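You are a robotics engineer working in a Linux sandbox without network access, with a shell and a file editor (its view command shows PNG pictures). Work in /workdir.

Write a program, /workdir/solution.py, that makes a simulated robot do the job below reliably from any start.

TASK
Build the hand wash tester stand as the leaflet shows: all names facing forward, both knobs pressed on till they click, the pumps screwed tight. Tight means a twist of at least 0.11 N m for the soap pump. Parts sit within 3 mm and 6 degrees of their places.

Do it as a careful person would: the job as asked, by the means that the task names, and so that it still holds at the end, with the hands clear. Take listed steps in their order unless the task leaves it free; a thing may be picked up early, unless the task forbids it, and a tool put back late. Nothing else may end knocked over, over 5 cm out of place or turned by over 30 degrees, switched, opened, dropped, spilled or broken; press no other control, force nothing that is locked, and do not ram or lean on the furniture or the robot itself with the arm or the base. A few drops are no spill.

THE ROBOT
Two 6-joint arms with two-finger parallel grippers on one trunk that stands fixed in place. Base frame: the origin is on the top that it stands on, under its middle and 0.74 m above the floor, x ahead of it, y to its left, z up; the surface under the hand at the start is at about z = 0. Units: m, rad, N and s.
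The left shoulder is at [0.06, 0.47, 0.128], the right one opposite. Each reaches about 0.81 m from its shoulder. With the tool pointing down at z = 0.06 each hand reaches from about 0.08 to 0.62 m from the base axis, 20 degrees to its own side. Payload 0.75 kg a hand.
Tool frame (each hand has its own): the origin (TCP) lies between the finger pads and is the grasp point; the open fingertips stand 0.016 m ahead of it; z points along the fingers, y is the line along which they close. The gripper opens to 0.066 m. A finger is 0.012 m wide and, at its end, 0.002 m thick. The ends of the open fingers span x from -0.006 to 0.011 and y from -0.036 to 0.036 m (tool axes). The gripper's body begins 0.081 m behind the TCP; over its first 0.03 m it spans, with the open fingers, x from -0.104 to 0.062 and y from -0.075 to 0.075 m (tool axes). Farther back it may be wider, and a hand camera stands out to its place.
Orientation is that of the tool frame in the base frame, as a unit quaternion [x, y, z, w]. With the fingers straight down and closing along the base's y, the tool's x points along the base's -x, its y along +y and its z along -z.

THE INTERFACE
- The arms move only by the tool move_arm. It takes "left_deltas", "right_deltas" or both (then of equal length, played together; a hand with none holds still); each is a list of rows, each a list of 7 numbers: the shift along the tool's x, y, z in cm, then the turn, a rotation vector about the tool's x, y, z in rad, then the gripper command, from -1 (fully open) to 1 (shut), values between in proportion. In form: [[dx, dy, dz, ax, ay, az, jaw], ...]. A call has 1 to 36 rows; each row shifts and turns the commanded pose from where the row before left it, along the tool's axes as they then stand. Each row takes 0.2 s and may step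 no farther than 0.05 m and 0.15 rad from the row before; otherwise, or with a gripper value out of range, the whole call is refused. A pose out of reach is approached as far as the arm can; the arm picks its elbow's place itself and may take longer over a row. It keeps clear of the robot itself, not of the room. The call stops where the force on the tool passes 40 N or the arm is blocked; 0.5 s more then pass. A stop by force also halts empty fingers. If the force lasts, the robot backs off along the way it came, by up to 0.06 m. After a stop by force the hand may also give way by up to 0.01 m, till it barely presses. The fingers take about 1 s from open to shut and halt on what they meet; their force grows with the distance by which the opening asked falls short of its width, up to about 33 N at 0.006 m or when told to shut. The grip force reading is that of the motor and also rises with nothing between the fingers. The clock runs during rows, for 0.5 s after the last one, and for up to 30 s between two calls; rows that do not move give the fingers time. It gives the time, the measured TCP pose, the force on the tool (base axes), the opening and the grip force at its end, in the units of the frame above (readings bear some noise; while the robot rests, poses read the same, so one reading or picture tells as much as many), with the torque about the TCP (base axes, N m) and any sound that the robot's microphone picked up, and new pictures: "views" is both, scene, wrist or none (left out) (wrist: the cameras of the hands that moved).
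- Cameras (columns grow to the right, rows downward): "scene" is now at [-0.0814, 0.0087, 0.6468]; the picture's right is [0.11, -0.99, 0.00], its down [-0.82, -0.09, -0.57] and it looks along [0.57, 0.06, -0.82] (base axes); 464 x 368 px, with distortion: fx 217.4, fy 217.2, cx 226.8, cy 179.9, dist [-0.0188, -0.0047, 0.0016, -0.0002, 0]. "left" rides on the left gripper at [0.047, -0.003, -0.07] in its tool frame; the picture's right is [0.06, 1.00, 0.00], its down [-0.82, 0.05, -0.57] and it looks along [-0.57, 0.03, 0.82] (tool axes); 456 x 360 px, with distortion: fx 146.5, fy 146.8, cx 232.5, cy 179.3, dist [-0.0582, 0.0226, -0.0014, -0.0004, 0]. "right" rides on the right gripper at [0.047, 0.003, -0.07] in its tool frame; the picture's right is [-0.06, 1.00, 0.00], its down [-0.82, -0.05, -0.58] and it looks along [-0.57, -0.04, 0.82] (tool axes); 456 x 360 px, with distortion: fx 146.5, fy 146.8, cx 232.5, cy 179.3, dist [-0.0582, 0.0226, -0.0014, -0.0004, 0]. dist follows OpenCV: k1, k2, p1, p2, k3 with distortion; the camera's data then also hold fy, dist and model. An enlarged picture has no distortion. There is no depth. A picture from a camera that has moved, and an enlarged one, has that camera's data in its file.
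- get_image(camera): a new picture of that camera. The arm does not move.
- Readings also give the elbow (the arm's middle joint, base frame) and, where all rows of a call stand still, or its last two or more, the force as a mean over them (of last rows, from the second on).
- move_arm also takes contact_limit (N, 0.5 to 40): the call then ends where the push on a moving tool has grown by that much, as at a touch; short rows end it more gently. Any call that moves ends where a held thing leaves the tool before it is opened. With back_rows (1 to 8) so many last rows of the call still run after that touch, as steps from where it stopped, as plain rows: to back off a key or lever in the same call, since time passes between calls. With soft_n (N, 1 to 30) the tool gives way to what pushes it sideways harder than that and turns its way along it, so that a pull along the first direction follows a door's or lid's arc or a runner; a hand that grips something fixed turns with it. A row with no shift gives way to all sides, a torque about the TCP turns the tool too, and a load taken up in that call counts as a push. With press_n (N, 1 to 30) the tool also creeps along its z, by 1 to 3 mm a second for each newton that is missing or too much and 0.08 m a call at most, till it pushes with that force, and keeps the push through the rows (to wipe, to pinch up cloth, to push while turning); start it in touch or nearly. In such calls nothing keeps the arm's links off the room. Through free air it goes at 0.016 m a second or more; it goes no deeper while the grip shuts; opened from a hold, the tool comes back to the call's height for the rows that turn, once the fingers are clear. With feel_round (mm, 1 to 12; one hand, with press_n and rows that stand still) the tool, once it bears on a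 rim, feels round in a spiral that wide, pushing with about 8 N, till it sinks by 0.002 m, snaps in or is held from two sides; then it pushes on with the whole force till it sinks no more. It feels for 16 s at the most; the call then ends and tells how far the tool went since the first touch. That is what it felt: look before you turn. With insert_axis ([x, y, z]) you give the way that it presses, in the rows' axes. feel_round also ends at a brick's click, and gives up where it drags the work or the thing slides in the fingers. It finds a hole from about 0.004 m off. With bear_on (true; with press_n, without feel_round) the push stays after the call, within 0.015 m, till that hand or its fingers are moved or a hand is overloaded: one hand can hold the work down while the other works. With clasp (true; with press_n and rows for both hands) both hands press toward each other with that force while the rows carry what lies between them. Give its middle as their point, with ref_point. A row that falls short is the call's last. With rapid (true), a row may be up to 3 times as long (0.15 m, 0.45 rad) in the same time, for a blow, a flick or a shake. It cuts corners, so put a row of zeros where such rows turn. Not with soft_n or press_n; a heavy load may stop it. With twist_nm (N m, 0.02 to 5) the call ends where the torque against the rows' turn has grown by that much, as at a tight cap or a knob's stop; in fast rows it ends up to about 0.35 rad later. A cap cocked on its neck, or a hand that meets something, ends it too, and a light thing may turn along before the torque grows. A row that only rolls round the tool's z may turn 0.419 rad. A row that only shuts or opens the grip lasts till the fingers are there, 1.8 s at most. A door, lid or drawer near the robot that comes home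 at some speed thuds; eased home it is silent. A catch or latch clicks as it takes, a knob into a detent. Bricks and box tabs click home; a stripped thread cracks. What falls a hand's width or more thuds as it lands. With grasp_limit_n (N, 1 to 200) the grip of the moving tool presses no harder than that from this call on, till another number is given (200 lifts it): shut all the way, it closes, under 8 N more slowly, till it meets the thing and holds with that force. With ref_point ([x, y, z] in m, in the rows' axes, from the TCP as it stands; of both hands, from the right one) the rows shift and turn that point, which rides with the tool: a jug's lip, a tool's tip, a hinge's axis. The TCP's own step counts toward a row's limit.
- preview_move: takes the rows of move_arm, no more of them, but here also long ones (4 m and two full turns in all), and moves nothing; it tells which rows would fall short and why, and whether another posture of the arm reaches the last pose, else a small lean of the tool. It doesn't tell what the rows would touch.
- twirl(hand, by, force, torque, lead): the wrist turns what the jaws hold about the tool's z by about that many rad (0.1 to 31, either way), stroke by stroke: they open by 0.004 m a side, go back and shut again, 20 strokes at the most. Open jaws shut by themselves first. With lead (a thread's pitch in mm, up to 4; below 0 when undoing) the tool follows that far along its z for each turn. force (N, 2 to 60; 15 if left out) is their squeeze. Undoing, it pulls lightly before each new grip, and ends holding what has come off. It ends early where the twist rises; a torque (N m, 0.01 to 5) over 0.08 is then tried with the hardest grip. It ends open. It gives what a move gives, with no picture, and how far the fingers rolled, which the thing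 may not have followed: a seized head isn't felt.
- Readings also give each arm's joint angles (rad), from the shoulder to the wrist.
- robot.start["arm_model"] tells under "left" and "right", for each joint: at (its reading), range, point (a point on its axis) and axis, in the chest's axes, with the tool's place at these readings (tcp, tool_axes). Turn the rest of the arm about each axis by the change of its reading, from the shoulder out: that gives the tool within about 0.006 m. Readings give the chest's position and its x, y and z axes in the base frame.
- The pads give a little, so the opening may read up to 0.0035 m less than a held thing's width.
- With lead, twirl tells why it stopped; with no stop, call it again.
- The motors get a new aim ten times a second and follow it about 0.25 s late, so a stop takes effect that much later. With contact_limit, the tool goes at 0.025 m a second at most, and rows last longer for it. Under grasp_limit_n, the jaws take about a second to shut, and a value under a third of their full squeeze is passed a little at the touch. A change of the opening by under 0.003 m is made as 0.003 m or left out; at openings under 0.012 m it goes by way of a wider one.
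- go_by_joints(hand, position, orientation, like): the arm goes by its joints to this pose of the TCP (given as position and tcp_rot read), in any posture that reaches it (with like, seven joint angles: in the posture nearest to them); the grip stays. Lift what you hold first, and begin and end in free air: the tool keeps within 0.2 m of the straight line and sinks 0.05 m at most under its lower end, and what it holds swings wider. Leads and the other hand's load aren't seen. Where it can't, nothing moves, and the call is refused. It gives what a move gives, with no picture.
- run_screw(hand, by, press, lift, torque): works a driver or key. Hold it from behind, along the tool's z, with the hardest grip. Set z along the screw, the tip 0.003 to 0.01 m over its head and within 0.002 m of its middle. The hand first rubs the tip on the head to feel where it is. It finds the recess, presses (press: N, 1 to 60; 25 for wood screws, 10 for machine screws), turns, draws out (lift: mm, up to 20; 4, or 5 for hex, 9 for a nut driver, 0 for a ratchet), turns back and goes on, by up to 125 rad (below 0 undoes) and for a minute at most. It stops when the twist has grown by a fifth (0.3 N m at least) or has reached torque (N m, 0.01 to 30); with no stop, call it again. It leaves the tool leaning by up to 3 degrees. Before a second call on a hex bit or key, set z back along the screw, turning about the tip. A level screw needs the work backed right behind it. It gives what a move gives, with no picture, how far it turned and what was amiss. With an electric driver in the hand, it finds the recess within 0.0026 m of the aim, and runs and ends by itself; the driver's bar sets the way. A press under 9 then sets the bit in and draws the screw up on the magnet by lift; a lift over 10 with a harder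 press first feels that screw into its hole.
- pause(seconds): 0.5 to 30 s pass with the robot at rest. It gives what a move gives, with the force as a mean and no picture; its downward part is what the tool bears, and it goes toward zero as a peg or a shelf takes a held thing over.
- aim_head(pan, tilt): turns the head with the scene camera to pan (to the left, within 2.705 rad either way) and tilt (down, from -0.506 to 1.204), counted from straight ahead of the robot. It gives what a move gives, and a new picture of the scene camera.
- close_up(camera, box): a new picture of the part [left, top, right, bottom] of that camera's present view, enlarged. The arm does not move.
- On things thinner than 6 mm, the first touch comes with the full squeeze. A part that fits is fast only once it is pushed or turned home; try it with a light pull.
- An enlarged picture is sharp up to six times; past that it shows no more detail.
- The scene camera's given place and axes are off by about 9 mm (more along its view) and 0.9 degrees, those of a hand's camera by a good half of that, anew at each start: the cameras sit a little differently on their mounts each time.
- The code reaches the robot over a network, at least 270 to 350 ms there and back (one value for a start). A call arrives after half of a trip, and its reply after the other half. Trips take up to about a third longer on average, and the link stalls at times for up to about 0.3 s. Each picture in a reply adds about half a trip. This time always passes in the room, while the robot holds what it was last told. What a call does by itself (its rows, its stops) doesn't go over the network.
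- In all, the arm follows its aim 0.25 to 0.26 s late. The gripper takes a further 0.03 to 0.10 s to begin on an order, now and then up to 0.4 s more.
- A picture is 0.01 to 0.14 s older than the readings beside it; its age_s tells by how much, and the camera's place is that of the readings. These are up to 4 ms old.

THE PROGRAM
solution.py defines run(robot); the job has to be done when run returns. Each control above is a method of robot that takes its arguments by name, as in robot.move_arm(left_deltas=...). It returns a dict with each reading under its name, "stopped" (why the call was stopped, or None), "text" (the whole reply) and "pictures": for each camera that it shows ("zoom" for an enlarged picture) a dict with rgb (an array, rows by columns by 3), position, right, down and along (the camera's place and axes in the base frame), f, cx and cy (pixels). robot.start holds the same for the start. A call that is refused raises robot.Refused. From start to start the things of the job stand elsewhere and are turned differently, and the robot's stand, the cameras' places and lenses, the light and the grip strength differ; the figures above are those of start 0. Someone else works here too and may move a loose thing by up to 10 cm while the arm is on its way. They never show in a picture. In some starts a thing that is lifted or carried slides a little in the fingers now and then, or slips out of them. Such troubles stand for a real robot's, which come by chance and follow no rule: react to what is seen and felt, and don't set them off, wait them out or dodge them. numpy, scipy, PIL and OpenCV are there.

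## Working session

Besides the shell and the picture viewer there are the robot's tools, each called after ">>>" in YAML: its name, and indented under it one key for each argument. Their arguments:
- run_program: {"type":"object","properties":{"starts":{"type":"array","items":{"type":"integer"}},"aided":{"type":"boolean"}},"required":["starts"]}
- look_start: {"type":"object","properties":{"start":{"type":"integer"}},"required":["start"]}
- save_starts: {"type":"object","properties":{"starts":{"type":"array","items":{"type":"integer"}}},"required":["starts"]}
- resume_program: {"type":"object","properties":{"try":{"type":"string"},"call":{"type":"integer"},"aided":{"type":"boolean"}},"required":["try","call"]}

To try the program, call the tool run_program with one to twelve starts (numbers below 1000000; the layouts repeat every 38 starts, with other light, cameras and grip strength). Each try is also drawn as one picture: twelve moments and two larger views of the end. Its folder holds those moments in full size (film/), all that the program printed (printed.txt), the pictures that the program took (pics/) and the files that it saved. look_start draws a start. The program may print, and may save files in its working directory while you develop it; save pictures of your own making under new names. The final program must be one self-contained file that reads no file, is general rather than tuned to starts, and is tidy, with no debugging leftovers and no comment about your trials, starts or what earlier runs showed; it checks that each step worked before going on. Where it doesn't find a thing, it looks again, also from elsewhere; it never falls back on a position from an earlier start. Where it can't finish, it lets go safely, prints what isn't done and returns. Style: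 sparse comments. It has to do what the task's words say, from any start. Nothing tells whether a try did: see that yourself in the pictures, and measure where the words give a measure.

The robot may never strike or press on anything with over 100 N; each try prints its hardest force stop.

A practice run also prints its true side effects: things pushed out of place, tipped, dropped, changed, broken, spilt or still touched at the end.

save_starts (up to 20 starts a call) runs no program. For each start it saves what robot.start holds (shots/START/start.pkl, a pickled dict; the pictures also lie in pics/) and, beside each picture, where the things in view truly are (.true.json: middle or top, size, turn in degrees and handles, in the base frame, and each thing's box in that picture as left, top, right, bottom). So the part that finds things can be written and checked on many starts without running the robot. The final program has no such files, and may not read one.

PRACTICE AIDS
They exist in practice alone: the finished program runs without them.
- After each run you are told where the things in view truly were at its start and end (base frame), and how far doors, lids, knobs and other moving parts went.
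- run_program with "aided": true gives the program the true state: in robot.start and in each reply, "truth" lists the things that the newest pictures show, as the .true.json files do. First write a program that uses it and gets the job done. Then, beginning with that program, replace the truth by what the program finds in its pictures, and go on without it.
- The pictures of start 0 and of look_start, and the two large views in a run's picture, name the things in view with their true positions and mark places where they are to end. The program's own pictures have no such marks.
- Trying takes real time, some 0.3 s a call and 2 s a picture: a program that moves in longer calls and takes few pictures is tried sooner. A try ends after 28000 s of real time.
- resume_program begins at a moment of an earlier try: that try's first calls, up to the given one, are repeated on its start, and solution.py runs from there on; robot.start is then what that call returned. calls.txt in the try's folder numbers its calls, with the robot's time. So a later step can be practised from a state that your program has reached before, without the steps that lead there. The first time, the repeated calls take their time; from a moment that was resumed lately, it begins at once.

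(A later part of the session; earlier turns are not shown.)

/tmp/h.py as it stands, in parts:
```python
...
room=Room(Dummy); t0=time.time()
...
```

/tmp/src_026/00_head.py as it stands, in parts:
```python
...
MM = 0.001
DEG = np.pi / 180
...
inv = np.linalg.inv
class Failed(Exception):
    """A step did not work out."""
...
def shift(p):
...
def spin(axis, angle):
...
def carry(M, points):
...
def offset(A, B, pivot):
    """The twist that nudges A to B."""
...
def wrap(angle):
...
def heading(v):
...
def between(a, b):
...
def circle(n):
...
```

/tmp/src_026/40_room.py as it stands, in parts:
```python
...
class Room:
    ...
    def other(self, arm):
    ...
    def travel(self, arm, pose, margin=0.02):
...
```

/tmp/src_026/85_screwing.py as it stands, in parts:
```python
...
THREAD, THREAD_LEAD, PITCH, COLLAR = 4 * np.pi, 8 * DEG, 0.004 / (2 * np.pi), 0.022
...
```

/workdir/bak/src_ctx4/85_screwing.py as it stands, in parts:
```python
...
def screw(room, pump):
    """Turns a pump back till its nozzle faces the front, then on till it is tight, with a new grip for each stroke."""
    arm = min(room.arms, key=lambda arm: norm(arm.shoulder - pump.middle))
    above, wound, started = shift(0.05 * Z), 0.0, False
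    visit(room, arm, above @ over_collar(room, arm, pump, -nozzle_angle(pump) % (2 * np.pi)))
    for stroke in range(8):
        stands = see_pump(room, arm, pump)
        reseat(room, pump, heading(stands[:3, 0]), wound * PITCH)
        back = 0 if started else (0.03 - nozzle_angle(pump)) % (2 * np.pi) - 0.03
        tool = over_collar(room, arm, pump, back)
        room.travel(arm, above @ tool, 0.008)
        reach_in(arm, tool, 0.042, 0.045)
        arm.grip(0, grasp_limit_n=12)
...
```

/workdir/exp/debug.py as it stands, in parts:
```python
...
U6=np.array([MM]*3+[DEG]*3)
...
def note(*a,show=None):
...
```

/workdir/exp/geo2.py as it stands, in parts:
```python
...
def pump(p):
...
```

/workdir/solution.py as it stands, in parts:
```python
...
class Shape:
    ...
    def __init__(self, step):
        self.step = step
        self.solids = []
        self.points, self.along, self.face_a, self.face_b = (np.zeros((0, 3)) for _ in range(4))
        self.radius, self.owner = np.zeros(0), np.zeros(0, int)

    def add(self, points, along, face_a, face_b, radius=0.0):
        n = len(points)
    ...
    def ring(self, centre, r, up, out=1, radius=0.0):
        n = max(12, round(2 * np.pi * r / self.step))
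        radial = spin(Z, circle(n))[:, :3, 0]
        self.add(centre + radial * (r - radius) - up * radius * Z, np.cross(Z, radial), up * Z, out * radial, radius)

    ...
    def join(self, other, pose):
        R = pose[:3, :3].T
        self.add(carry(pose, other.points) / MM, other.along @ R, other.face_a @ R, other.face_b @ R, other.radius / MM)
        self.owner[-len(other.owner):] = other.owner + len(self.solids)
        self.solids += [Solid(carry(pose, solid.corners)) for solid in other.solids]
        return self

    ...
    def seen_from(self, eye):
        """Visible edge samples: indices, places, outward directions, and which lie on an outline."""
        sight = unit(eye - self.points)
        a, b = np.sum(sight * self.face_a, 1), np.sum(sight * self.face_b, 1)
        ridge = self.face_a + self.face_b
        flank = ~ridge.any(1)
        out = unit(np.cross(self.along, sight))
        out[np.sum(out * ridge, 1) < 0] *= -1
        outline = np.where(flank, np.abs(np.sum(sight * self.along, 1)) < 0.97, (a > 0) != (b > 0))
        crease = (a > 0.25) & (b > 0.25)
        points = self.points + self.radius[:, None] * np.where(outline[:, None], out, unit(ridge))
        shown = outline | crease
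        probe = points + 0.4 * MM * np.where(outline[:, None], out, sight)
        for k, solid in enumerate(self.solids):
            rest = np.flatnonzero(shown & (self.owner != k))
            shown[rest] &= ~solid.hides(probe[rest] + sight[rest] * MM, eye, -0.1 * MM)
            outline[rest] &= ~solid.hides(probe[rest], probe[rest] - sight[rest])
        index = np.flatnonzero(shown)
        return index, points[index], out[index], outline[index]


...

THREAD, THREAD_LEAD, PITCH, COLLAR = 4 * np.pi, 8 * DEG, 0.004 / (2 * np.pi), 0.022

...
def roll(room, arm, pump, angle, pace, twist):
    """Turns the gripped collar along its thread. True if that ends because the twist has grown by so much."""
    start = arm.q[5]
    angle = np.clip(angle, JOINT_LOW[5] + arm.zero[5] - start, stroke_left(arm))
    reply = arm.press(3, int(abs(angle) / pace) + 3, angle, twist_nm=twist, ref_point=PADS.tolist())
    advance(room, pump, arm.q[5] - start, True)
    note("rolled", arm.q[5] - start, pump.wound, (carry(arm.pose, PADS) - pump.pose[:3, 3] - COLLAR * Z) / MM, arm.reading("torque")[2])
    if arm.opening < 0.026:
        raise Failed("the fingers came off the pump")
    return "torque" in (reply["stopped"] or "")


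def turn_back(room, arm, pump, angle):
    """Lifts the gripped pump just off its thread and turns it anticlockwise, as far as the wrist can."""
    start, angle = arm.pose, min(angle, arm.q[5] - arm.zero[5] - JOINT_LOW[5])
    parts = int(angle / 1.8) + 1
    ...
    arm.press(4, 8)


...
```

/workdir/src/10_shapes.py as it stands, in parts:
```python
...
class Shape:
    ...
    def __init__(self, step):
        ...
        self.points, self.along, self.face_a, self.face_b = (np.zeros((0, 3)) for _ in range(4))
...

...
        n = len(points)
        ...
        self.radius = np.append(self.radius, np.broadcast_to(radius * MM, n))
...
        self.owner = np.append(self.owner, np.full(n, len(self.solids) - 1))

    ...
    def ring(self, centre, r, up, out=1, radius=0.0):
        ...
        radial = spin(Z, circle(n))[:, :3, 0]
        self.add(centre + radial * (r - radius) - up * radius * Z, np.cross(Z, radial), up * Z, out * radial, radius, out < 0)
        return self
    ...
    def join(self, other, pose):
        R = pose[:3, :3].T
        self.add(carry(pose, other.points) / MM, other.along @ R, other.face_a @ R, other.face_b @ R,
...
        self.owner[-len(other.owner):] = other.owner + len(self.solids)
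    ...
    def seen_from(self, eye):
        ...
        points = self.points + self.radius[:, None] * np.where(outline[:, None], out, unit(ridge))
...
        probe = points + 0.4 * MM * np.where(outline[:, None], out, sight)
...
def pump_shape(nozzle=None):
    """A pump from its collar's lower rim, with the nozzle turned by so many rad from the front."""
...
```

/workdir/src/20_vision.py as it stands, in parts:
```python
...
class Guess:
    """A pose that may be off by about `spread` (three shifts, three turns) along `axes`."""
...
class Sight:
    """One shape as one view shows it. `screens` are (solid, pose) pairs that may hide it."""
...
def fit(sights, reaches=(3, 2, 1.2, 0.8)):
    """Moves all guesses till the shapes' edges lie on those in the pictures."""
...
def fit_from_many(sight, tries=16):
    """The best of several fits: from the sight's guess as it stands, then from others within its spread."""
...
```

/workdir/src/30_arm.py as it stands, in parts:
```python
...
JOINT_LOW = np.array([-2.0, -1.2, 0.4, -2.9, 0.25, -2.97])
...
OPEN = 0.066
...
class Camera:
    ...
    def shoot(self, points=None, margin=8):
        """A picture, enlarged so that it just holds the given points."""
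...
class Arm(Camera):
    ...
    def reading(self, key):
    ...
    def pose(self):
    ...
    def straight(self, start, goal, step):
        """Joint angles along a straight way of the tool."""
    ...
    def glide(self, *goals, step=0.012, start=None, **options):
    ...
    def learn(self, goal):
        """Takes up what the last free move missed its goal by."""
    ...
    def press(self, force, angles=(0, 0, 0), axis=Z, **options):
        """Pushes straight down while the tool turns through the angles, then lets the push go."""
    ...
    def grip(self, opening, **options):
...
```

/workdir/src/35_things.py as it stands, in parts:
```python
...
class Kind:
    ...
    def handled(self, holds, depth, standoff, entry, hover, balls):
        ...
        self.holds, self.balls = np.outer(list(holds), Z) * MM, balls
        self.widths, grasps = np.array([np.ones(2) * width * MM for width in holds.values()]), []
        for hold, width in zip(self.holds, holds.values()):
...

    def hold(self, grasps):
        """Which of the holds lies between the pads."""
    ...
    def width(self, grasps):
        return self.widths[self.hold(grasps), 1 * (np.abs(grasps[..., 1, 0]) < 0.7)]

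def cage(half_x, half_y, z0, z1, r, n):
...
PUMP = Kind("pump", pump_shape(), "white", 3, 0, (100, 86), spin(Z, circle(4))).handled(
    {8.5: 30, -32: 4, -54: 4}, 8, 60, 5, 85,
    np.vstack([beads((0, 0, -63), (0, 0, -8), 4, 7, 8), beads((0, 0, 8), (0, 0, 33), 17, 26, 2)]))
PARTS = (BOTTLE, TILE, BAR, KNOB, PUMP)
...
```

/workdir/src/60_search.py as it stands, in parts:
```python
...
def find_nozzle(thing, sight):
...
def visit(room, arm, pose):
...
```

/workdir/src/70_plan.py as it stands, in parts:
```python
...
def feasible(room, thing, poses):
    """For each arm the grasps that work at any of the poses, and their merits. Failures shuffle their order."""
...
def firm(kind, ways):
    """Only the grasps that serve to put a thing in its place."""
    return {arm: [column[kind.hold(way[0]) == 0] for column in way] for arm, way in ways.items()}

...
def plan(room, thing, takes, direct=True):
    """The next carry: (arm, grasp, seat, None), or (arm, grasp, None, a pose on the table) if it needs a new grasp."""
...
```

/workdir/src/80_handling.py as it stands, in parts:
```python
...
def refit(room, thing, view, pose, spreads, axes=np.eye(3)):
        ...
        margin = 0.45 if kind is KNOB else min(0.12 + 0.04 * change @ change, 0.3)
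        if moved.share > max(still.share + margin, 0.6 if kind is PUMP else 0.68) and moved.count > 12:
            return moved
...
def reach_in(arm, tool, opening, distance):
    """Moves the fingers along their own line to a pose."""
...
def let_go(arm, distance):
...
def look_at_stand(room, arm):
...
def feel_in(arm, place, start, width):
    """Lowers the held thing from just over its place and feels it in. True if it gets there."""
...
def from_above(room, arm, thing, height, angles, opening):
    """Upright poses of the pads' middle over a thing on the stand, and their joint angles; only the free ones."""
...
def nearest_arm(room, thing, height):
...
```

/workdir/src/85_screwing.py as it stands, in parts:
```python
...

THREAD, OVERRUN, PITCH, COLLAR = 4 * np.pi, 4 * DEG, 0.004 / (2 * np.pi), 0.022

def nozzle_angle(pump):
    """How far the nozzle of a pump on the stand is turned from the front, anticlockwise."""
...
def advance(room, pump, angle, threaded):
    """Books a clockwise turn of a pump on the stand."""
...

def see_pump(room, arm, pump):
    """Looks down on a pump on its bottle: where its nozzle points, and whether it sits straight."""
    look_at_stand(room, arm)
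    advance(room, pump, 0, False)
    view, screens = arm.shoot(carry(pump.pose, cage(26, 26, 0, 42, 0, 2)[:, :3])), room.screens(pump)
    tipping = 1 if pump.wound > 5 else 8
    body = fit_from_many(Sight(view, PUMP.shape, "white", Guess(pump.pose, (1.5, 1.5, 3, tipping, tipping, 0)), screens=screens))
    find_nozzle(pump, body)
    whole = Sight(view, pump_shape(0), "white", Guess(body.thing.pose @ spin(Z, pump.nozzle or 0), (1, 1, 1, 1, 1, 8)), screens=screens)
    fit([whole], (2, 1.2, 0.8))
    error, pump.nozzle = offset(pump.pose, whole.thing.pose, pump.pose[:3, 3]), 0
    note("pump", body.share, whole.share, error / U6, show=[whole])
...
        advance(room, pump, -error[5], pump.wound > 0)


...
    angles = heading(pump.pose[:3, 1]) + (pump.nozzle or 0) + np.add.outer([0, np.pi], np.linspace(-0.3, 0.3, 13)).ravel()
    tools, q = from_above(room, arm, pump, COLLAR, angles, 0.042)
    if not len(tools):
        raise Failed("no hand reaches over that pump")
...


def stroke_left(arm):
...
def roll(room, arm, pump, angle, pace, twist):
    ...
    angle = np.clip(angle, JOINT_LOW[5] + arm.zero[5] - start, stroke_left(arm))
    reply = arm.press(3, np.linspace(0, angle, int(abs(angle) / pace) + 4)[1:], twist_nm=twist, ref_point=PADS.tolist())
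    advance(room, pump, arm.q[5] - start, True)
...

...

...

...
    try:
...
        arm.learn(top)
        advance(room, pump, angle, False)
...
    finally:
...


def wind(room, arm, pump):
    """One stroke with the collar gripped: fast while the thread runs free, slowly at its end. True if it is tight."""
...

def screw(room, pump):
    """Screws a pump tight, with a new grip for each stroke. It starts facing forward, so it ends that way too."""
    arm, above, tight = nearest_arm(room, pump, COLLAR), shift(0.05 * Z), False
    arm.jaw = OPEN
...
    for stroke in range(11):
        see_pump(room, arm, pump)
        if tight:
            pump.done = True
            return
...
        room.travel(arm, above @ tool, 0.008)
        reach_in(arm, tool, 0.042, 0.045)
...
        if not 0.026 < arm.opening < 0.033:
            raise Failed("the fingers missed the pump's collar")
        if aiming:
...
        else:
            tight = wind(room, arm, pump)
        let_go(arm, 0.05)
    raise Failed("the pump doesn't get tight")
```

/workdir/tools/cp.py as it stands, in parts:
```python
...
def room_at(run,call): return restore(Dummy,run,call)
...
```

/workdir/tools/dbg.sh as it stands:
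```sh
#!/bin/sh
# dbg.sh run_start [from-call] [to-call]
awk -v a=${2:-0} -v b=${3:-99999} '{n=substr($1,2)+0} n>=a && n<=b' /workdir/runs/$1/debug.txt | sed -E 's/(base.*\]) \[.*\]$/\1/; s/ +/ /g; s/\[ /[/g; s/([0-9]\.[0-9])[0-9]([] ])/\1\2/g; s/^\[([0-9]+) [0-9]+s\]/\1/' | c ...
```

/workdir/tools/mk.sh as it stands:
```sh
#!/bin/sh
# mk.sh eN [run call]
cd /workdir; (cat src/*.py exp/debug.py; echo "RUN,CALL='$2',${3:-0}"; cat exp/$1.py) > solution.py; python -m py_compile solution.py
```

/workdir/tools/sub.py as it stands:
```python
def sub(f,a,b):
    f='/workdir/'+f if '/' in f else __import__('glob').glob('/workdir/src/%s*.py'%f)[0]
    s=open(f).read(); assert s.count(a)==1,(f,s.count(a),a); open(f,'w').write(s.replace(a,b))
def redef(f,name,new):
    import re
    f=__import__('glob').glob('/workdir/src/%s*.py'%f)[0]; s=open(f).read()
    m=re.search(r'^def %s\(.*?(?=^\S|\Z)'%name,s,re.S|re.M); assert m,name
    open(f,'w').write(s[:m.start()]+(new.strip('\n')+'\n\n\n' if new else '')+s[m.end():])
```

View /workdir/view/a.png

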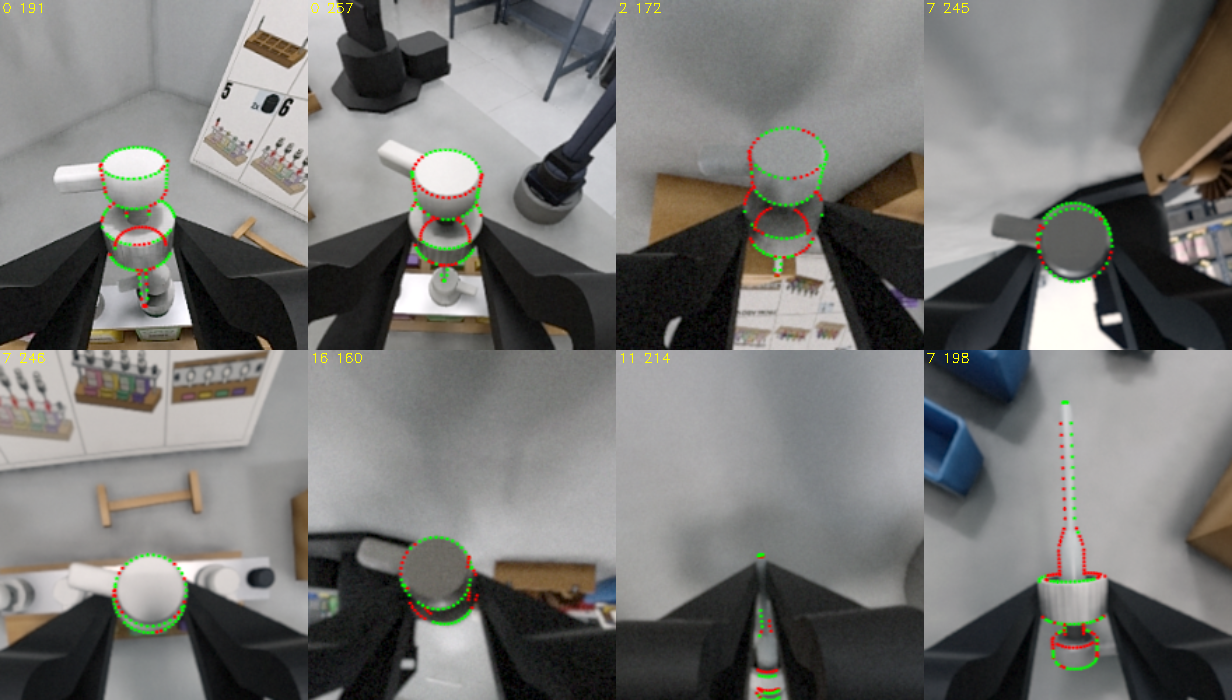

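```bash
cd /workdir; cat > /tmp/e.py <<'E'
exec(open('/workdir/tools/sub.py').read())
sub('10','''        self.radius, self.owner = np.zeros(0), np.zeros(0, int)

    def add(self, points, along, face_a, face_b, radius=0.0):''','''        self.radius, self.hollow, self.owner = np.zeros(0), np.zeros(0, bool), np.zeros(0, int)

    def add(self, points, along, face_a, face_b, radius=0.0, hollow=False):''')
sub('10','''        self.owner = np.append(self.owner, np.full(n''','''        self.hollow = np.append(self.hollow, np.broadcast_to(hollow, n))
        self.owner = np.append(self.owner, np.full(n''')
sub('10','up * Z, out * radial, radius)','up * Z, out * radial, radius, out < 0)')
sub('10','other.face_b @ R, other.radius / MM)','other.face_b @ R,\n                 other.radius / MM, other.hollow)')
sub('10','shown = outline | crease','shown = outline & (~self.hollow | (a > 0)) | crease')
sub('80','0.6 if kind is PUMP else 0.72)','0.6 if kind is PUMP else 0.68)')
sub('85','THREAD, THREAD_LEAD, PITCH, COLLAR = 4 * np.pi, 8 * DEG,','THREAD, OVERRUN, PITCH, COLLAR = 4 * np.pi, 4 * DEG,')
redef('85','see_pump','''
def see_pump(room, arm, pump):
    """Looks down on a pump on its bottle: where its nozzle points, and whether it sits straight."""
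    look_at_stand(room, arm)
    advance(room, pump, 0, False)
    view, screens = arm.shoot(carry(pump.pose, cage(26, 26, 0, 42, 0, 2)[:, :3])), room.screens(pump)
    tipping = 1 if pump.wound > 5 else 8
    body = fit_from_many(Sight(view, PUMP.shape, "white", Guess(pump.pose, (1.5, 1.5, 3, tipping, tipping, 0)), screens=screens))
    find_nozzle(pump, body)
    whole = Sight(view, pump_shape(0), "white", Guess(body.thing.pose @ spin(Z, pump.nozzle or 0), (1, 1, 1, 1, 1, 8)), screens=screens)
    fit([whole], (2, 1.2, 0.8))
    error, pump.nozzle = offset(pump.pose, whole.thing.pose, pump.pose[:3, 3]), 0
    note("pump", body.share, whole.share, error / U6, show=[whole])
    pump.crooked = whole.share < 0.45 or between(whole.thing.pose[:3, 2], Z) > 6 * DEG
    if whole.share > 0.45 or not pump.wound:
        advance(room, pump, -error[5], pump.wound > 0)
''')
redef('85','over_collar','''
def over_collar(room, arm, pump, aiming):
    """Where to grip the collar, beside the nozzle, and by how much the wrist has to roll to bring that to the front."""
    angles = heading(pump.pose[:3, 1]) + (pump.nozzle or 0) + np.add.outer([0, np.pi], np.linspace(-0.3, 0.3, 13)).ravel()
    tools, q = from_above(room, arm, pump, COLLAR, angles, 0.042)
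    if not len(tools):
        raise Failed("no hand reaches over that pump")
    angle = wrap(nozzle_angle(pump) + OVERRUN)
    return tools[np.argmin(np.abs(q[:, 5] + angle / 2 - 0.2) if aiming else q[:, 5])], angle
''')
sub('85','reply = arm.press(3, int(abs(angle) / pace) + 3, angle, twist_nm','reply = arm.press(3, np.linspace(0, angle, int(abs(angle) / pace) + 4)[1:], twist_nm')
redef('85','turn_back','''
def reseat(room, arm, pump, angle):
    """Takes the gripped pump off its thread, turns it clockwise by the angle and sets it on again."""
    start, place = arm.pose, pump.pose

    def tool_at(height, angle):
        return place @ shift(height * Z) @ spin(Z, -angle) @ arm.grasp

    arm.held, arm.grasp, arm.origin = pump, inv(start) @ place, shift(PUMP.hover * Z) @ start
    arm.grasp[1, 3] = 0
    try:
        arm.glide(tool_at(0.007, 0), step=0.003)
        back = max(-0.5, JOINT_LOW[5] - 0.05 - arm.q[5])
        arm.glide(tool_at(0.009, back), start=tool_at(0.007, 0))
        note("pulled", (arm.pose - start)[2, 3] / MM, arm.reading("contact_force"))
        if (arm.pose - start)[2, 3] < 0.003:
            raise Failed("the pump doesn't come off its thread")
        top = tool_at(0.02, angle)
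        arm.glide(*[tool_at(0.026, a) for a in np.linspace(back, angle, 7)], top, dwell=2)
        arm.learn(top)
        advance(room, pump, angle, False)
        pump.crooked = not feel_in(arm, pump.pose, top, 6)
    finally:
        arm.held = None
''')
redef('85','screw','''
def screw(room, pump):
    """Screws a pump tight, with a new grip for each stroke. It starts facing forward, so it ends that way too."""
    arm, above, tight = nearest_arm(room, pump, COLLAR), shift(0.05 * Z), False
    arm.jaw = OPEN
    visit(room, arm, above @ over_collar(room, arm, pump, not pump.wound)[0])
    for stroke in range(11):
        see_pump(room, arm, pump)
        if tight:
            pump.done = True
            return
        askew = stroke + pump.failures / 2 < 2 and abs(nozzle_angle(pump) + OVERRUN) > 4 * DEG
        aiming = not pump.wound and (askew or pump.crooked and stroke < 3)
        tool, angle = over_collar(room, arm, pump, aiming)
        room.travel(arm, above @ tool, 0.008)
        reach_in(arm, tool, 0.042, 0.045)
        arm.grip(0, grasp_limit_n=200 if aiming else 14 + 4 * max(stroke - 6, 0))
        note("collar", arm.opening * 1000, (arm.pose - tool)[:3, 3] / MM, nozzle_angle(pump), pump.wound, aiming)
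        if not 0.026 < arm.opening < 0.033:
            raise Failed("the fingers missed the pump's collar")
        if aiming:
            reseat(room, arm, pump, angle)
        else:
            tight = wind(room, arm, pump)
        let_go(arm, 0.05)
    raise Failed("the pump doesn't get tight")
''')
E
python /tmp/e.py; (python /tmp/h.py 0 > /tmp/o1 2>&1 & python /tmp/h.py 1 > /tmp/o2 2>&1; wait); cat /tmp/o1 /tmp/o2 | sort -k1,1n -k2,2n | grep -v "^0 [23][01]"; grep -n "collar\|turned\|rolled\|#[0-9]* pump" runs/026_start11/debug.txt | sed -n 1,26p | cut -c1-130
```

```text
0 191 pump 0.85 [ 1. -1. -5.] -> 0.76 [ 1. -1. -6.]
0 193 pump 0.18 [-0. -0. -0.] -> 0.76 [  5.  -1. -27.]
0 195 pump 0.15 [ 0.  0. -0.] -> 0.73 [  5.  -1. -27.]
0 197 pump 0.20 [-0.  0.  0.] -> 0.10 [ 0.  0. -0.]
0 199 pump 0.27 [-1. -0.  0.] -> 0.24 [-1. -0.  0.]
0 257 pump 0.73 [ 0.  0. -3.] -> 0.70 [ 0.  0. -4.]
2 47 yellow bottle 0.98 [0. 5. 0.] -> 0.98 [0. 5. 0.]
2 58 pink bottle 0.96 [ 1.  4. -1.] -> 0.96 [ 1.  4. -1.]
2 59 pink bottle 0.70 [ 1.  6. -2.] -> 0.70 [ 1.  6. -2.]
2 103 green tile 0.68 [ -1.   1. -19.] -> 0.45 [0. 0. 0.]
2 106 green tile 1.00 [ 2. -2. 17.] -> 1.00 [ 2. -2. 17.]
2 190 pump 0.32 [1. 0. 0.] -> 0.78 [-2.  8. 21.]
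2 191 pump 0.29 [0. 0. 0.] -> 0.80 [-3.  8. 21.]
2 193 pump 0.25 [ 0.  0. -0.] -> 0.62 [-2.  5. 45.]
3 88 purple tile 1.00 [-0. -0. -5.] -> 1.00 [-0. -0. -5.]
3 170 knob 0.37 [-0. -0. -0.] -> 0.85 [-4.  3. 40.]
3 171 knob 0.34 [-0. -0. -0.] -> 0.88 [-4.  2. 40.]
3 173 knob 0.32 [-0. -0.  0.] -> 0.85 [-4.  3. 39.]
6 95 green tile 0.65 [ -1.   1. -12.] -> 0.48 [ 0.  0. -0.]
6 137 bar 0.94 [ 0. -1. -9.] -> 0.94 [ 0. -1. -9.]
7 146 bar 0.89 [-0. -1. -5.] -> 0.86 [-0. -1. -5.]
7 149 bar 0.94 [0. 7. 0.] -> 0.92 [0. 7. 0.]
7 219 pump 0.67 [-1.  6. -2.] -> 0.68 [-1.  5. -0.]
7 245 pump 0.80 [ 4.  1. 10.] -> 0.63 [-0. -1. -0.]
7 246 pump 0.82 [-3. -3. -8.] -> 0.67 [-1. -0. -0.]
11 152 knob 1.00 [-2.  3. -2.] -> 1.00 [-2.  3. -1.]
11 214 pump 0.71 [2. 1. 4.] -> 0.66 [ 4. -1.  8.]
16 137 bar 0.75 [-0. -1. -4.] -> 0.70 [-0. -1. -4.]
16 160 pump 0.71 [1. 1. 4.] -> 0.68 [ 1. -0.  6.]
16 161 pump 0.88 [-1. -1. -3.] -> 0.88 [-2. -0. -3.]
347:[382 1033s]#166 pump 0.841 0.853 [-0.61  0.14 -0.5  -0.69 -0.15  4.07]
349:[386 1044s] collar 29.0 [0.87 1.11 0.84] -1.412 0.0
350:[390 1052s] turned 1.552 [-1.21  0.17  4.6 ]
352:[396 1059s]#168 pump 0.894 0.939 [-1.15 -0.2  -0.55 -0.1  -0.12 -1.25]
354:[400 1071s] collar 29.0 [ 0.53 -0.85 -0.43] 0.118 0.0
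355:[403 1083s] rolled 4.264 4.264 [ 0.92 -2.07 -0.62] 0.02
357:[407 1087s]#170 pump 0.908 0.971 [ 0.91 -0.17  0.12  0.16  0.04  0.89]
359:[412 1108s] collar 29.3 [-0.3   0.45  1.7 ] 2.153 4.248
360:[415 1123s] rolled 5.868 10.116 [ 0.38 -1.36  0.86] 0.01
362:[419 1127s]#172 pump 0.879 0.882 [ 1.16 -0.06  0.1   0.17  0.08  0.21]
364:[423 1144s] collar 29.0 [2.13 1.07 0.59] 2.571 10.113
365:[425 1151s] rolled 2.14 12.253 [ 1.31 -1.28 -0.53] -0.02
367:[427 1159s] rolled 0.517 12.77 [ 1.18 -0.57 -0.3 ] -0.05
369:[429 1162s] rolled 0.056 12.826 [ 1.5  -1.44 -0.36] 0.01
371:[433 1166s]#174 pump 0.862 0.855 [ 0.85 -0.06 -0.92  0.37 -0.16  1.7 ]
390:[456 1246s]#184 pump 0.909 0.94 [ 0.34  0.06 -0.7  -0.15  0.29  3.7 ]
392:[460 1255s] collar 28.8 [ 1.7  -0.3   1.42] -0.634 0.0
393:[463 1262s] turned 0.773 [1.14 1.16 3.6 ]
395:[469 1270s]#186 pump 0.908 0.929 [ 0.28 -0.18 -1.48 -0.22  0.08  1.06]
397:[473 1285s] collar 29.0 [ 1.15 -0.32 -0.95] 0.158 0.0
398:[476 1296s] rolled 4.386 4.386 [ 1.38 -1.69 -1.3 ] 0.0
400:[480 1300s]#188 pump 0.846 0.928 [ 1.06 -0.27 -0.5  -0.63  0.38  0.92]
402:[485 1321s] collar 29.3 [ 0.7  -0.43 -0.26] 2.071 4.37
403:[488 1334s] rolled 5.846 10.216 [ 0.96 -1.19 -0.72] 0.03
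405:[492 1338s]#190 pump 0.909 0.955 [ 1.19 -0.56 -0.16 -1.09 -0.06  0.13]
407:[496 1354s] collar 29.3 [ 1.34 -1.44  1.72] 2.51 10.214
```

```bash
cd /workdir; cat > /tmp/e.py <<'E'
exec(open('/workdir/tools/sub.py').read())
sub('85','spin(Z, -angle) @ arm.grasp','spin(Z, -angle) @ inv(arm.grasp)')
sub('85','    arm.held, arm.grasp, arm.origin = pump, inv(start) @ place, shift(PUMP.hover * Z) @ start\n','    arm.held, arm.grasp, pump.crooked = pump, inv(start) @ place, True\n')
sub('85','    pump.crooked = whole.share < 0.45 or','    pump.crooked |= whole.share < 0.45 or')
sub('85','''    angle = wrap(nozzle_angle(pump) + OVERRUN)
    return tools[np.argmin(np.abs(q[:, 5] + angle / 2 - 0.2) if aiming else q[:, 5])], angle
''','''    ways = [(max(wrist, 0.5 - wrist, abs(wrist + angle)) + 0.2 * abs(angle) if aiming else wrist, tool, angle)
            for tool, wrist in zip(tools, q[:, 5]) for angle in (nozzle_angle(pump) + OVERRUN) % (2 * np.pi) - np.array([0, 2 * np.pi])]
    return min(ways, key=lambda way: way[0])[1:]
''')
E
python /tmp/e.py; grep "CHECKPOINT\| take \|FAILED" runs/026_start2/debug.txt | sed -n '/take knob/,$p' | head -30 | cut -c1-90 | tr '\n' ';'; tools/mk.sh res 026_start2 479; timeout 560 python tools/plan_test.py 19 6
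```

```text
[365 887s] take knob right [ 0.22 -0.17  0.01] [-0. -0. -1.];[384 925s] CHECKPOINT 384;[384 925s] take knob right [ 0.34 -0.37  0.01] [-0.35  0.35 -0.87];[406 989s] CHECKPOINT 406;[406 989s] take pump right [ 0.27 -0.25  0.02] [ 0.6   0.25 -0.76];[424 1051s] CHECKPOINT 424;[479 1197s] CHECKPOINT 479;[479 1197s] take pump right [ 0.14 -0.29  0.02] [-0.2  -0.28 -0.94];[497 1258s] CHECKPOINT 497;[504 1274s] FAILED pump the fingers missed the pump's collar;[510 1285s] CHECKPOINT 510;[517 1301s] FAILED pump the fingers missed the pump's collar;[523 1312s] CHECKPOINT 523;[530 1328s] FAILED pump the fingers missed the pump's collar;[536 1338s] CHECKPOINT 536;[543 1354s] FAILED pump the fingers missed the pump's collar;[549 1365s] CHECKPOINT 549;[549 1365s] take pump left [ 0.14 -0.11  0.02] [-0.5  -0.42 -0.76];[567 1417s] CHECKPOINT 567;[622 1558s] CHECKPOINT 622;[622 1558s] take pump right [ 0.45 -0.2   0.02] [-0.37  0.31 -0.87];[624 1564s] FAILED pump the pump needs another grasp;[630 1573s] CHECKPOINT 630;[637 1589s] FAILED pump the fingers missed the pump's collar;[643 1600s] CHECKPOINT 643;[643 1600s] take pump right [ 0.45 -0.2   0.02] [-0.43  0.27 -0.86];[645 1608s] FAILED pump the pump needs another grasp;[651 1620s] CHECKPOINT 651;[658 1636s] FAILED pump the fingers missed the pump's collar;[664 1646s] CHECKPOINT 664;19: holder [ 0.38 -0.2 ] knob [-2.2 -3.6] | DETOUR pump | LEFT [] 6s
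6: holder [ 0.38 -0.26] DETOUR pump | FAIL pump [ 0.32 -0.29  0.02] | FAIL pump [ 0.32 -0.29  0.02] | LEFT ['pump'] 10s
```

>>> resume_program:
  try: "026_start2"
  call: 479
  aided: true

```text
start 2: the program ran to its end; ended at 1916 s after 252 calls; force stops 0; side effects: none; picture: runs/027_start2/film.png
truly, at the start (base frame, m): tester base middle [0.303, -0.005, 0.048], turned -90.0 degrees; pink tester bottle middle [0.142, 0.061, 0.047], turned 80.0 degrees; pink scent tile middle [0.183, -0.005, 0.015], turned -11.0 degrees; yellow tester bottle middle [0.354, 0.257, 0.047], turned 158.0 degrees; yellow scent tile middle [0.398, 0.363, 0.015], turned 171.0 degrees; green tester bottle middle [0.629, 0.278, 0.047], turned 131.0 degrees; green scent tile middle [0.407, -0.084, 0.015], turned -90.0 degrees; purple tester bottle middle [0.201, 0.188, 0.047], turned -43.0 degrees; purple scent tile middle [0.42, 0.221, 0.015], turned 105.0 degrees; locking bar middle [0.464, 0.009, 0.015], turned -88.0 degrees; soap pump middle [0.453, -0.197, 0.019], turned 3.0 degrees; soap pump middle [0.132, -0.102, 0.019], turned 82.0 degrees; soap pump middle [0.273, -0.25, 0.019], turned -116.0 degrees; soap pump middle [0.133, -0.283, 0.019], turned 96.0 degrees; locking knob middle [0.22, -0.168, 0.009], turned 105.0 degrees; locking knob middle [0.339, -0.368, 0.009], turned -95.0 degrees
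truly, at the end (base frame, m): tester base middle [0.3, -0.006, 0.048], turned -90.0 degrees; pink tester bottle middle [0.317, 0.083, 0.055], turned -90.0 degrees; pink scent tile middle [0.266, 0.083, 0.031], turned -90.0 degrees; yellow tester bottle middle [0.316, 0.023, 0.055], turned -91.0 degrees; yellow scent tile middle [0.266, 0.023, 0.031], turned -90.0 degrees; green tester bottle middle [0.316, -0.036, 0.055], turned -91.0 degrees; green scent tile middle [0.265, -0.036, 0.031], turned -90.0 degrees; purple tester bottle middle [0.316, -0.097, 0.055], turned -91.0 degrees; purple scent tile middle [0.265, -0.097, 0.031], turned -90.0 degrees; locking bar middle [0.317, -0.006, 0.082], turned -90.0 degrees; soap pump middle [0.311, 0.023, 0.077], turned -89.0 degrees; soap pump middle [0.31, -0.096, 0.077], turned -94.0 degrees; soap pump middle [0.311, 0.084, 0.077], turned -92.0 degrees; soap pump middle [0.311, -0.036, 0.077], turned -95.0 degrees; locking knob middle [0.316, -0.142, 0.095], turned 43.0 degrees; locking knob middle [0.317, 0.13, 0.095], turned -173.0 degrees
pump: stopped in row 8 (right hand): the held thing left the tool; the commanded pose is now the measured one
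pump: the pump needs another grasp
```

```bash
cd /workdir; tools/dbg.sh 027_start2 | grep -v " base \|CHECKP\|at grasp\|rolled\|twist_nm" | cut -c1-150 | head -90
```

```text
481 take pump right [0.1 -0.2 0.0] [-0.2 -0.2 -0.9]
483#2 measure pump 0.859 1.0 [0.8 -0.0 -1.1 -1.2 -1.4 0.0]
486 gripped pump 28.8 23.8
487 >> move_arm {} stopped in row 8 (right hand): the held thing left the tool.
487 FAILED pump stopped in row 8 (right hand): the held thing left the tool; the commanded pose is now the measured one
500 spot pump [(0.74, 0.88), (0.61, 0.91), (0.52, 0.01), (0.5, 0.24), (0.49, 0.03), (0.48, 0.21), (0.48, 0.15), (0.44, 0.26), (0.41, 0.28), (0.39, 0.2
501#4 measure pump 0.849 1.0 [0.3 0.1 -0.3 0.2 -1.7 0.8]
501 take pump left [0.1 -0.1 0.0] [-0.5 -0.4 -0.7]
503#5 measure pump 0.851 1.0 [-0.4 -0.6 0.7 0.5 0.3 -0.1]
506 gripped pump 28.8 24.6
508#6 held pump 0.794 50 [0.3 0.2 -0.1 -0.0 -0.0 -0.0]
508 insert 0.0 [0.8 -0.2 -0.5 ]
510#7 held pump 0.692 45 [0.1 0.0 -0.0 -0.0 -0. -0.0]
512#9 held pump 0.729 43 [-0.0 0.0 -0.0 -0.0 0.0 -0.0]
513 before [0.2 -1.0 3.4 -0.5 -0.3 -0.0]
514 >> move_arm {'press_n': 10, 'feel_round': 6} the left: [0.0004, 0.0016, -0.0058] | stopped in row 3 (left hand): SANK.
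515 felt [1.3 -0.0 -2.1 -1.1 -1.1 0.1] 28.8
522#13 pump 0.871 0.9 [0.2 -0.4 0.3 -0.0 0.0 5.6]
526 collar 28.8 [0.9 0.2 0.6] -1.909 0.0 True
528 pulled 9.005 [0.5, 1.0, 0.1]
530 before [-0.6 -1.4 0.3 0.3 -0.0 -0.5]
532 felt [0.2 0.4 -0.4 0.9 -0.6 -0.2] 28.8
536#15 pump 0.698 0.728 [0.6 0.5 -0.4 0.0 -0.6 0.3]
540 collar 29.1 [0.6 0.9 0.5] -0.064 0.0 False
547#17 pump 0.844 0.887 [-0.4 0.9 0.5 -0.3 -0.2 0.1]
552 collar 29.1 [0.2 0.1 0.6] 0.795 5.424 False
559#19 pump 0.952 0.938 [-0.6 0.2 0.5 -0.3 -0.2 0.7]
563 collar 29.1 [-0.2 -1.0 0.0] 1.242 11.2 False
573#21 pump 0.766 0.836 [-0.3 -0.1 -0.5 0.1 -0.0 7.8]
575 take pump right [0.4 -0.2 0.0] [-0.4 0.6 -0.6]
577#23 measure pump 0.865 1.0 [-0.9 0.5 -0.1 1.6 0.5 0.2]
580 gripped pump 28.8 23.8
582#24 held pump 0.732 41 [-0.8 0.3 -0.4 0.0 -0.0 0.0]
582 insert -0.0 [0.7 -0. -0.6]
584#25 held pump 0.719 41 [-0.0 0.0 0.3 -0.0 -0. -0. ]
586#27 held pump 0.6 34 [0.0 0.0 0.1 -0.0 -0.0 -0. ]
587 before [-0.1 -0.8 4.0 0.4 -0.3 -0.0]
588 >> move_arm {'press_n': 10, 'feel_round': 6} the right: [-0.0004, 0.0009, -0.006]
589 felt [0.1 1.3 -1.8 -0.3 -0.5 -0.0] 28.5
596#31 pump 0.866 0.877 [0.5 0.7 -1.0 -0.3 0.5 -0.1]
600 collar 29.1 [-0.0 0.2 -0.1] -2.0 0.0 True
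602 pulled 9.593 [2.2, -4.3, 0.3]
604 before [1.1 0.4 5.2 -0.4 -0.6 0.0]
605 >> move_arm {'press_n': 10, 'feel_round': 6} the left: [0.0041, 0.0002, -0.0061] | stopped in row 3 (left hand): SANK.
606 felt [5.5 -0.7 -0.6 -0.9 -0.4 -0.5] 29.1
610#33 pump 0.912 0.924 [-0.2 -0.3 -0.0 0.0 -0.1 0.6]
614 collar 29.1 [-0.0 -1.3 2.1 ] -0.058 0.0 False
621#35 pump 0.809 0.906 [1.2 -0.2 -0.5 -0.2 -0. 0.6]
626 collar 29.1 [0.1 -0.6 2.0] 1.979 4.247 False
633#37 pump 0.9 0.922 [1.0 -0.5 -0.2 -0.4 -0.0 0.6]
637 collar 29.1 [0.3 -0.9 2.1] 2.421 10.088 False
647#39 pump 0.868 0.795 [0.1 -0.1 -0.7 -0.0 -0.0 9.3]
649 take pump right [0.1 -0.3 0.0] [-0.5 -0.3 -0.7]
651#41 measure pump 0.761 1.0 [1.5 -2.2 -4.1 4.6 4.1 -0.1]
651 FAILED pump the pump needs another grasp
657 take pump right [0.1 -0.3 0.0] [-0.5 -0.5 -0.6]
659#43 measure pump 0.924 1.0 [-0.7 -1.8 -0.2 -3.4 -1.6 1.7]
662 gripped pump 29.1 23.9
664#44 held pump 0.528 28 [-0.5 0.4 -0.7 0.0 0.0 0.0]
664 insert 0.0 [0.6 -0. -0.7]
666#45 held pump 0.635 33 [-0.1 0.9 -0.5 0.0 0.0 0.0]
668#47 held pump 0.788 41 [-0.0 0.2 0. 0.0 0.0 0.0]
669 before [-0.2 -1.2 1.9 0.2 0. -0.2]
670 >> move_arm {'press_n': 10, 'feel_round': 6} the right: [-0.0009, 0.0005, -0.0027]
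671 felt [0.4 0.2 -5.1 1. -1.4 -0.5] 29.1
678#51 pump 0.903 0.949 [0.7 -1.0 0.4 0.3 0.3 -1.0]
682 collar 28.8 [0.7 -0.7 0.9] -1.851 0.0 True
684 pulled 8.675 [2.7, 4.2, 1.3]
686 before [0.2 -0.1 4.2 0.6 -0.3 -0.3]
687 >> move_arm {'press_n': 10, 'feel_round': 6} the right: [-0.0015, -0.0028, -0.0009]
688 felt [-0.0 -2.4 -1.1 2.2 -1.3 -0.7] 28.8
692#53 pump 0.766 0.7 [-0.2 0.1 -0.4 0.3 -0.3 -2.0]
696 collar 29.1 [-0.6 -0.1 -0.2] -0.106 0.0 False
703#55 pump 0.889 0.875 [-0.1 1.7 0.4 0.9 -0.4 0.6 ]
708 collar 29.1 [-0.3 0.0 0.1] 0.877 5.301 False
715#57 pump 0.806 0.873 [-0.6 0.5 0.1 -0.2 0.1 0.6]
719 collar 29.1 [1.2 0.3 1.2] 1.314 11.147 False
729#59 pump 0.7 0.788 [-0.6 0.0 -0.9 0.4 -0.0 10.7]
731 END real 1520.287 cpu 57.122
```

```bash
cd /workdir; cat > /tmp/e.py <<'E'
exec(open('/workdir/tools/sub.py').read())
sub('85','THREAD, OVERRUN, PITCH, COLLAR = 4 * np.pi, 4 * DEG,','THREAD, PITCH, COLLAR = 4 * np.pi,')
sub('85','(nozzle_angle(pump) + OVERRUN) % (2','nozzle_angle(pump) % (2')
sub('85','abs(nozzle_angle(pump) + OVERRUN) > 4 * DEG','abs(nozzle_angle(pump)) > 3.5 * DEG')
E
python /tmp/e.py; cat > /tmp/p2.py <<'E'
exec(open('/workdir/tools/cp.py').read())
import re
for run,sel in (('026_start6','pump'),('026_start19','pink bottle')):
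  cps=sorted(int(re.findall(r'cp_(\d+)',f)[0]) for f in glob.glob('/workdir/runs/%s/cp_*'%run))
  room=room_at(run,cps[-2]); t=[t for t in room.things if t.name==sel and not t.placed][0]
  for t.failures in range(4):
    w=feasible(room,t,t.pose[None]); print(run,t.failures,[(len(g),m.max(initial=-99).round(1)) for g,m in w.values()],end=' ')
    try: a,g,s,p=plan(room,t,w); print(t.kind.hold(g),(t.pose@inv(g))[:3,2],p is None or p[:3,3])
    except Failed as f: print(f)
E
python /tmp/p2.py; tools/mk.sh full; cp -r src /tmp/src_028
```

```text
026_start6 0 [(0, np.float64(-99.0)), (0, np.float64(-99.0))] no hand can move the pump
026_start6 1 [(0, np.float64(-99.0)), (0, np.float64(-99.0))] no hand can move the pump
026_start6 2 [(0, np.float64(-99.0)), (0, np.float64(-99.0))] no hand can move the pump
026_start6 3 [(0, np.float64(-99.0)), (1, np.float64(-10.0))] 1 [ 0.52  0.08 -0.85] [ 0.18 -0.25  0.02]
026_start19 0 [(57, np.float64(-2.3)), (0, np.float64(-99.0))] 1 [ 0.23 -0.25 -0.94] [0.18 0.05 0.  ]
026_start19 1 [(59, np.float64(-2.3)), (0, np.float64(-99.0))] 1 [ 0.23 -0.25 -0.94] [0.18 0.05 0.  ]
026_start19 2 [(60, np.float64(-2.3)), (0, np.float64(-99.0))] 1 [ 0.23 -0.25 -0.94] [0.18 0.05 0.  ]
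026_start19 3 [(62, np.float64(-2.2)), (0, np.float64(-99.0))] 1 [ 0.43 -0.48 -0.77] [0.18 0.05 0.  ]
```

```bash
cd /workdir; cat > /tmp/e.py <<'E'
exec(open('/workdir/tools/sub.py').read())
sub('35','np.array([np.ones(2) * width * MM for width in holds.values()]), []','np.array([np.resize(width, 3) * MM for width in holds.values()]), []')
sub('35','''    def hold(self, grasps):''','''    def pinched(self, width, ahead):
        """Adds grasps that close along z, on the rim of the first hold."""
        self.widths[0, 2] = width * MM
        rim = [shift((3.5 * X + ahead * Z) * MM) @ spin(X, way * np.pi / 2) @ spin(Z, circle(24)) for way in (-1, 1)]
        self.grasps = np.concatenate([self.grasps, np.concatenate(rim) @ shift(-self.holds[0])])
        return self

    def hold(self, grasps):''')
sub('35','1 * (np.abs(grasps[..., 1, 0]) < 0.7)]','np.abs(grasps[..., 1, :3]).argmax(-1)]')
sub('35','17, 26, 2)]))','17, 26, 2)])).pinched(17, 23.5)')
sub('70','''    return {arm: [column[kind.hold(way[0]) == 0] for column in way] for arm, way in ways.items()}''',
'''    return {arm: [column[(kind.hold(way[0]) == 0) & (np.abs(way[0][:, 1, 2]) < 0.7)] for column in way] for arm, way in ways.items()}''')
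E
python /tmp/e.py; python /tmp/p2.py | head -4;  timeout 500 python tools/plan_test.py 6 2 7 4; tools/mk.sh full; rm -r /tmp/src_028; cp -r src /tmp/src_028
```

```text
026_start6 0 [(0, np.float64(-99.0)), (6, np.float64(-5.6))] 0 [ 0.29  0.14 -0.95] [ 0.13 -0.02  0.02]
026_start6 1 [(0, np.float64(-99.0)), (6, np.float64(-5.6))] 0 [ 0.29  0.14 -0.95] [ 0.13 -0.02  0.02]
026_start6 2 [(0, np.float64(-99.0)), (6, np.float64(-5.5))] 0 [ 0.29  0.14 -0.95] [ 0.13 -0.02  0.02]
026_start6 3 [(0, np.float64(-99.0)), (7, np.float64(-5.4))] 0 [ 0.52  0.08 -0.85] [ 0.14 -0.22  0.02]
6: holder [ 0.38 -0.26] DETOUR pump | DETOUR pump | pump [-7.4 -5.3] | LEFT [] 11s
2: holder [ 0.37 -0.25] DETOUR green bottle | DETOUR purple bottle | LEFT [] 5s
7: holder [ 0.36 -0.26] pump [-2.6 -4.2] | FAIL pump [ 0.32 -0.2   0.02] | pump [-4.8 -3.1] | FAIL pump [ 0.32 -0.2   0.02] | LEFT ['pump'] 8s
4: holder [ 0.36 -0.25] LEFT [] 4s
```

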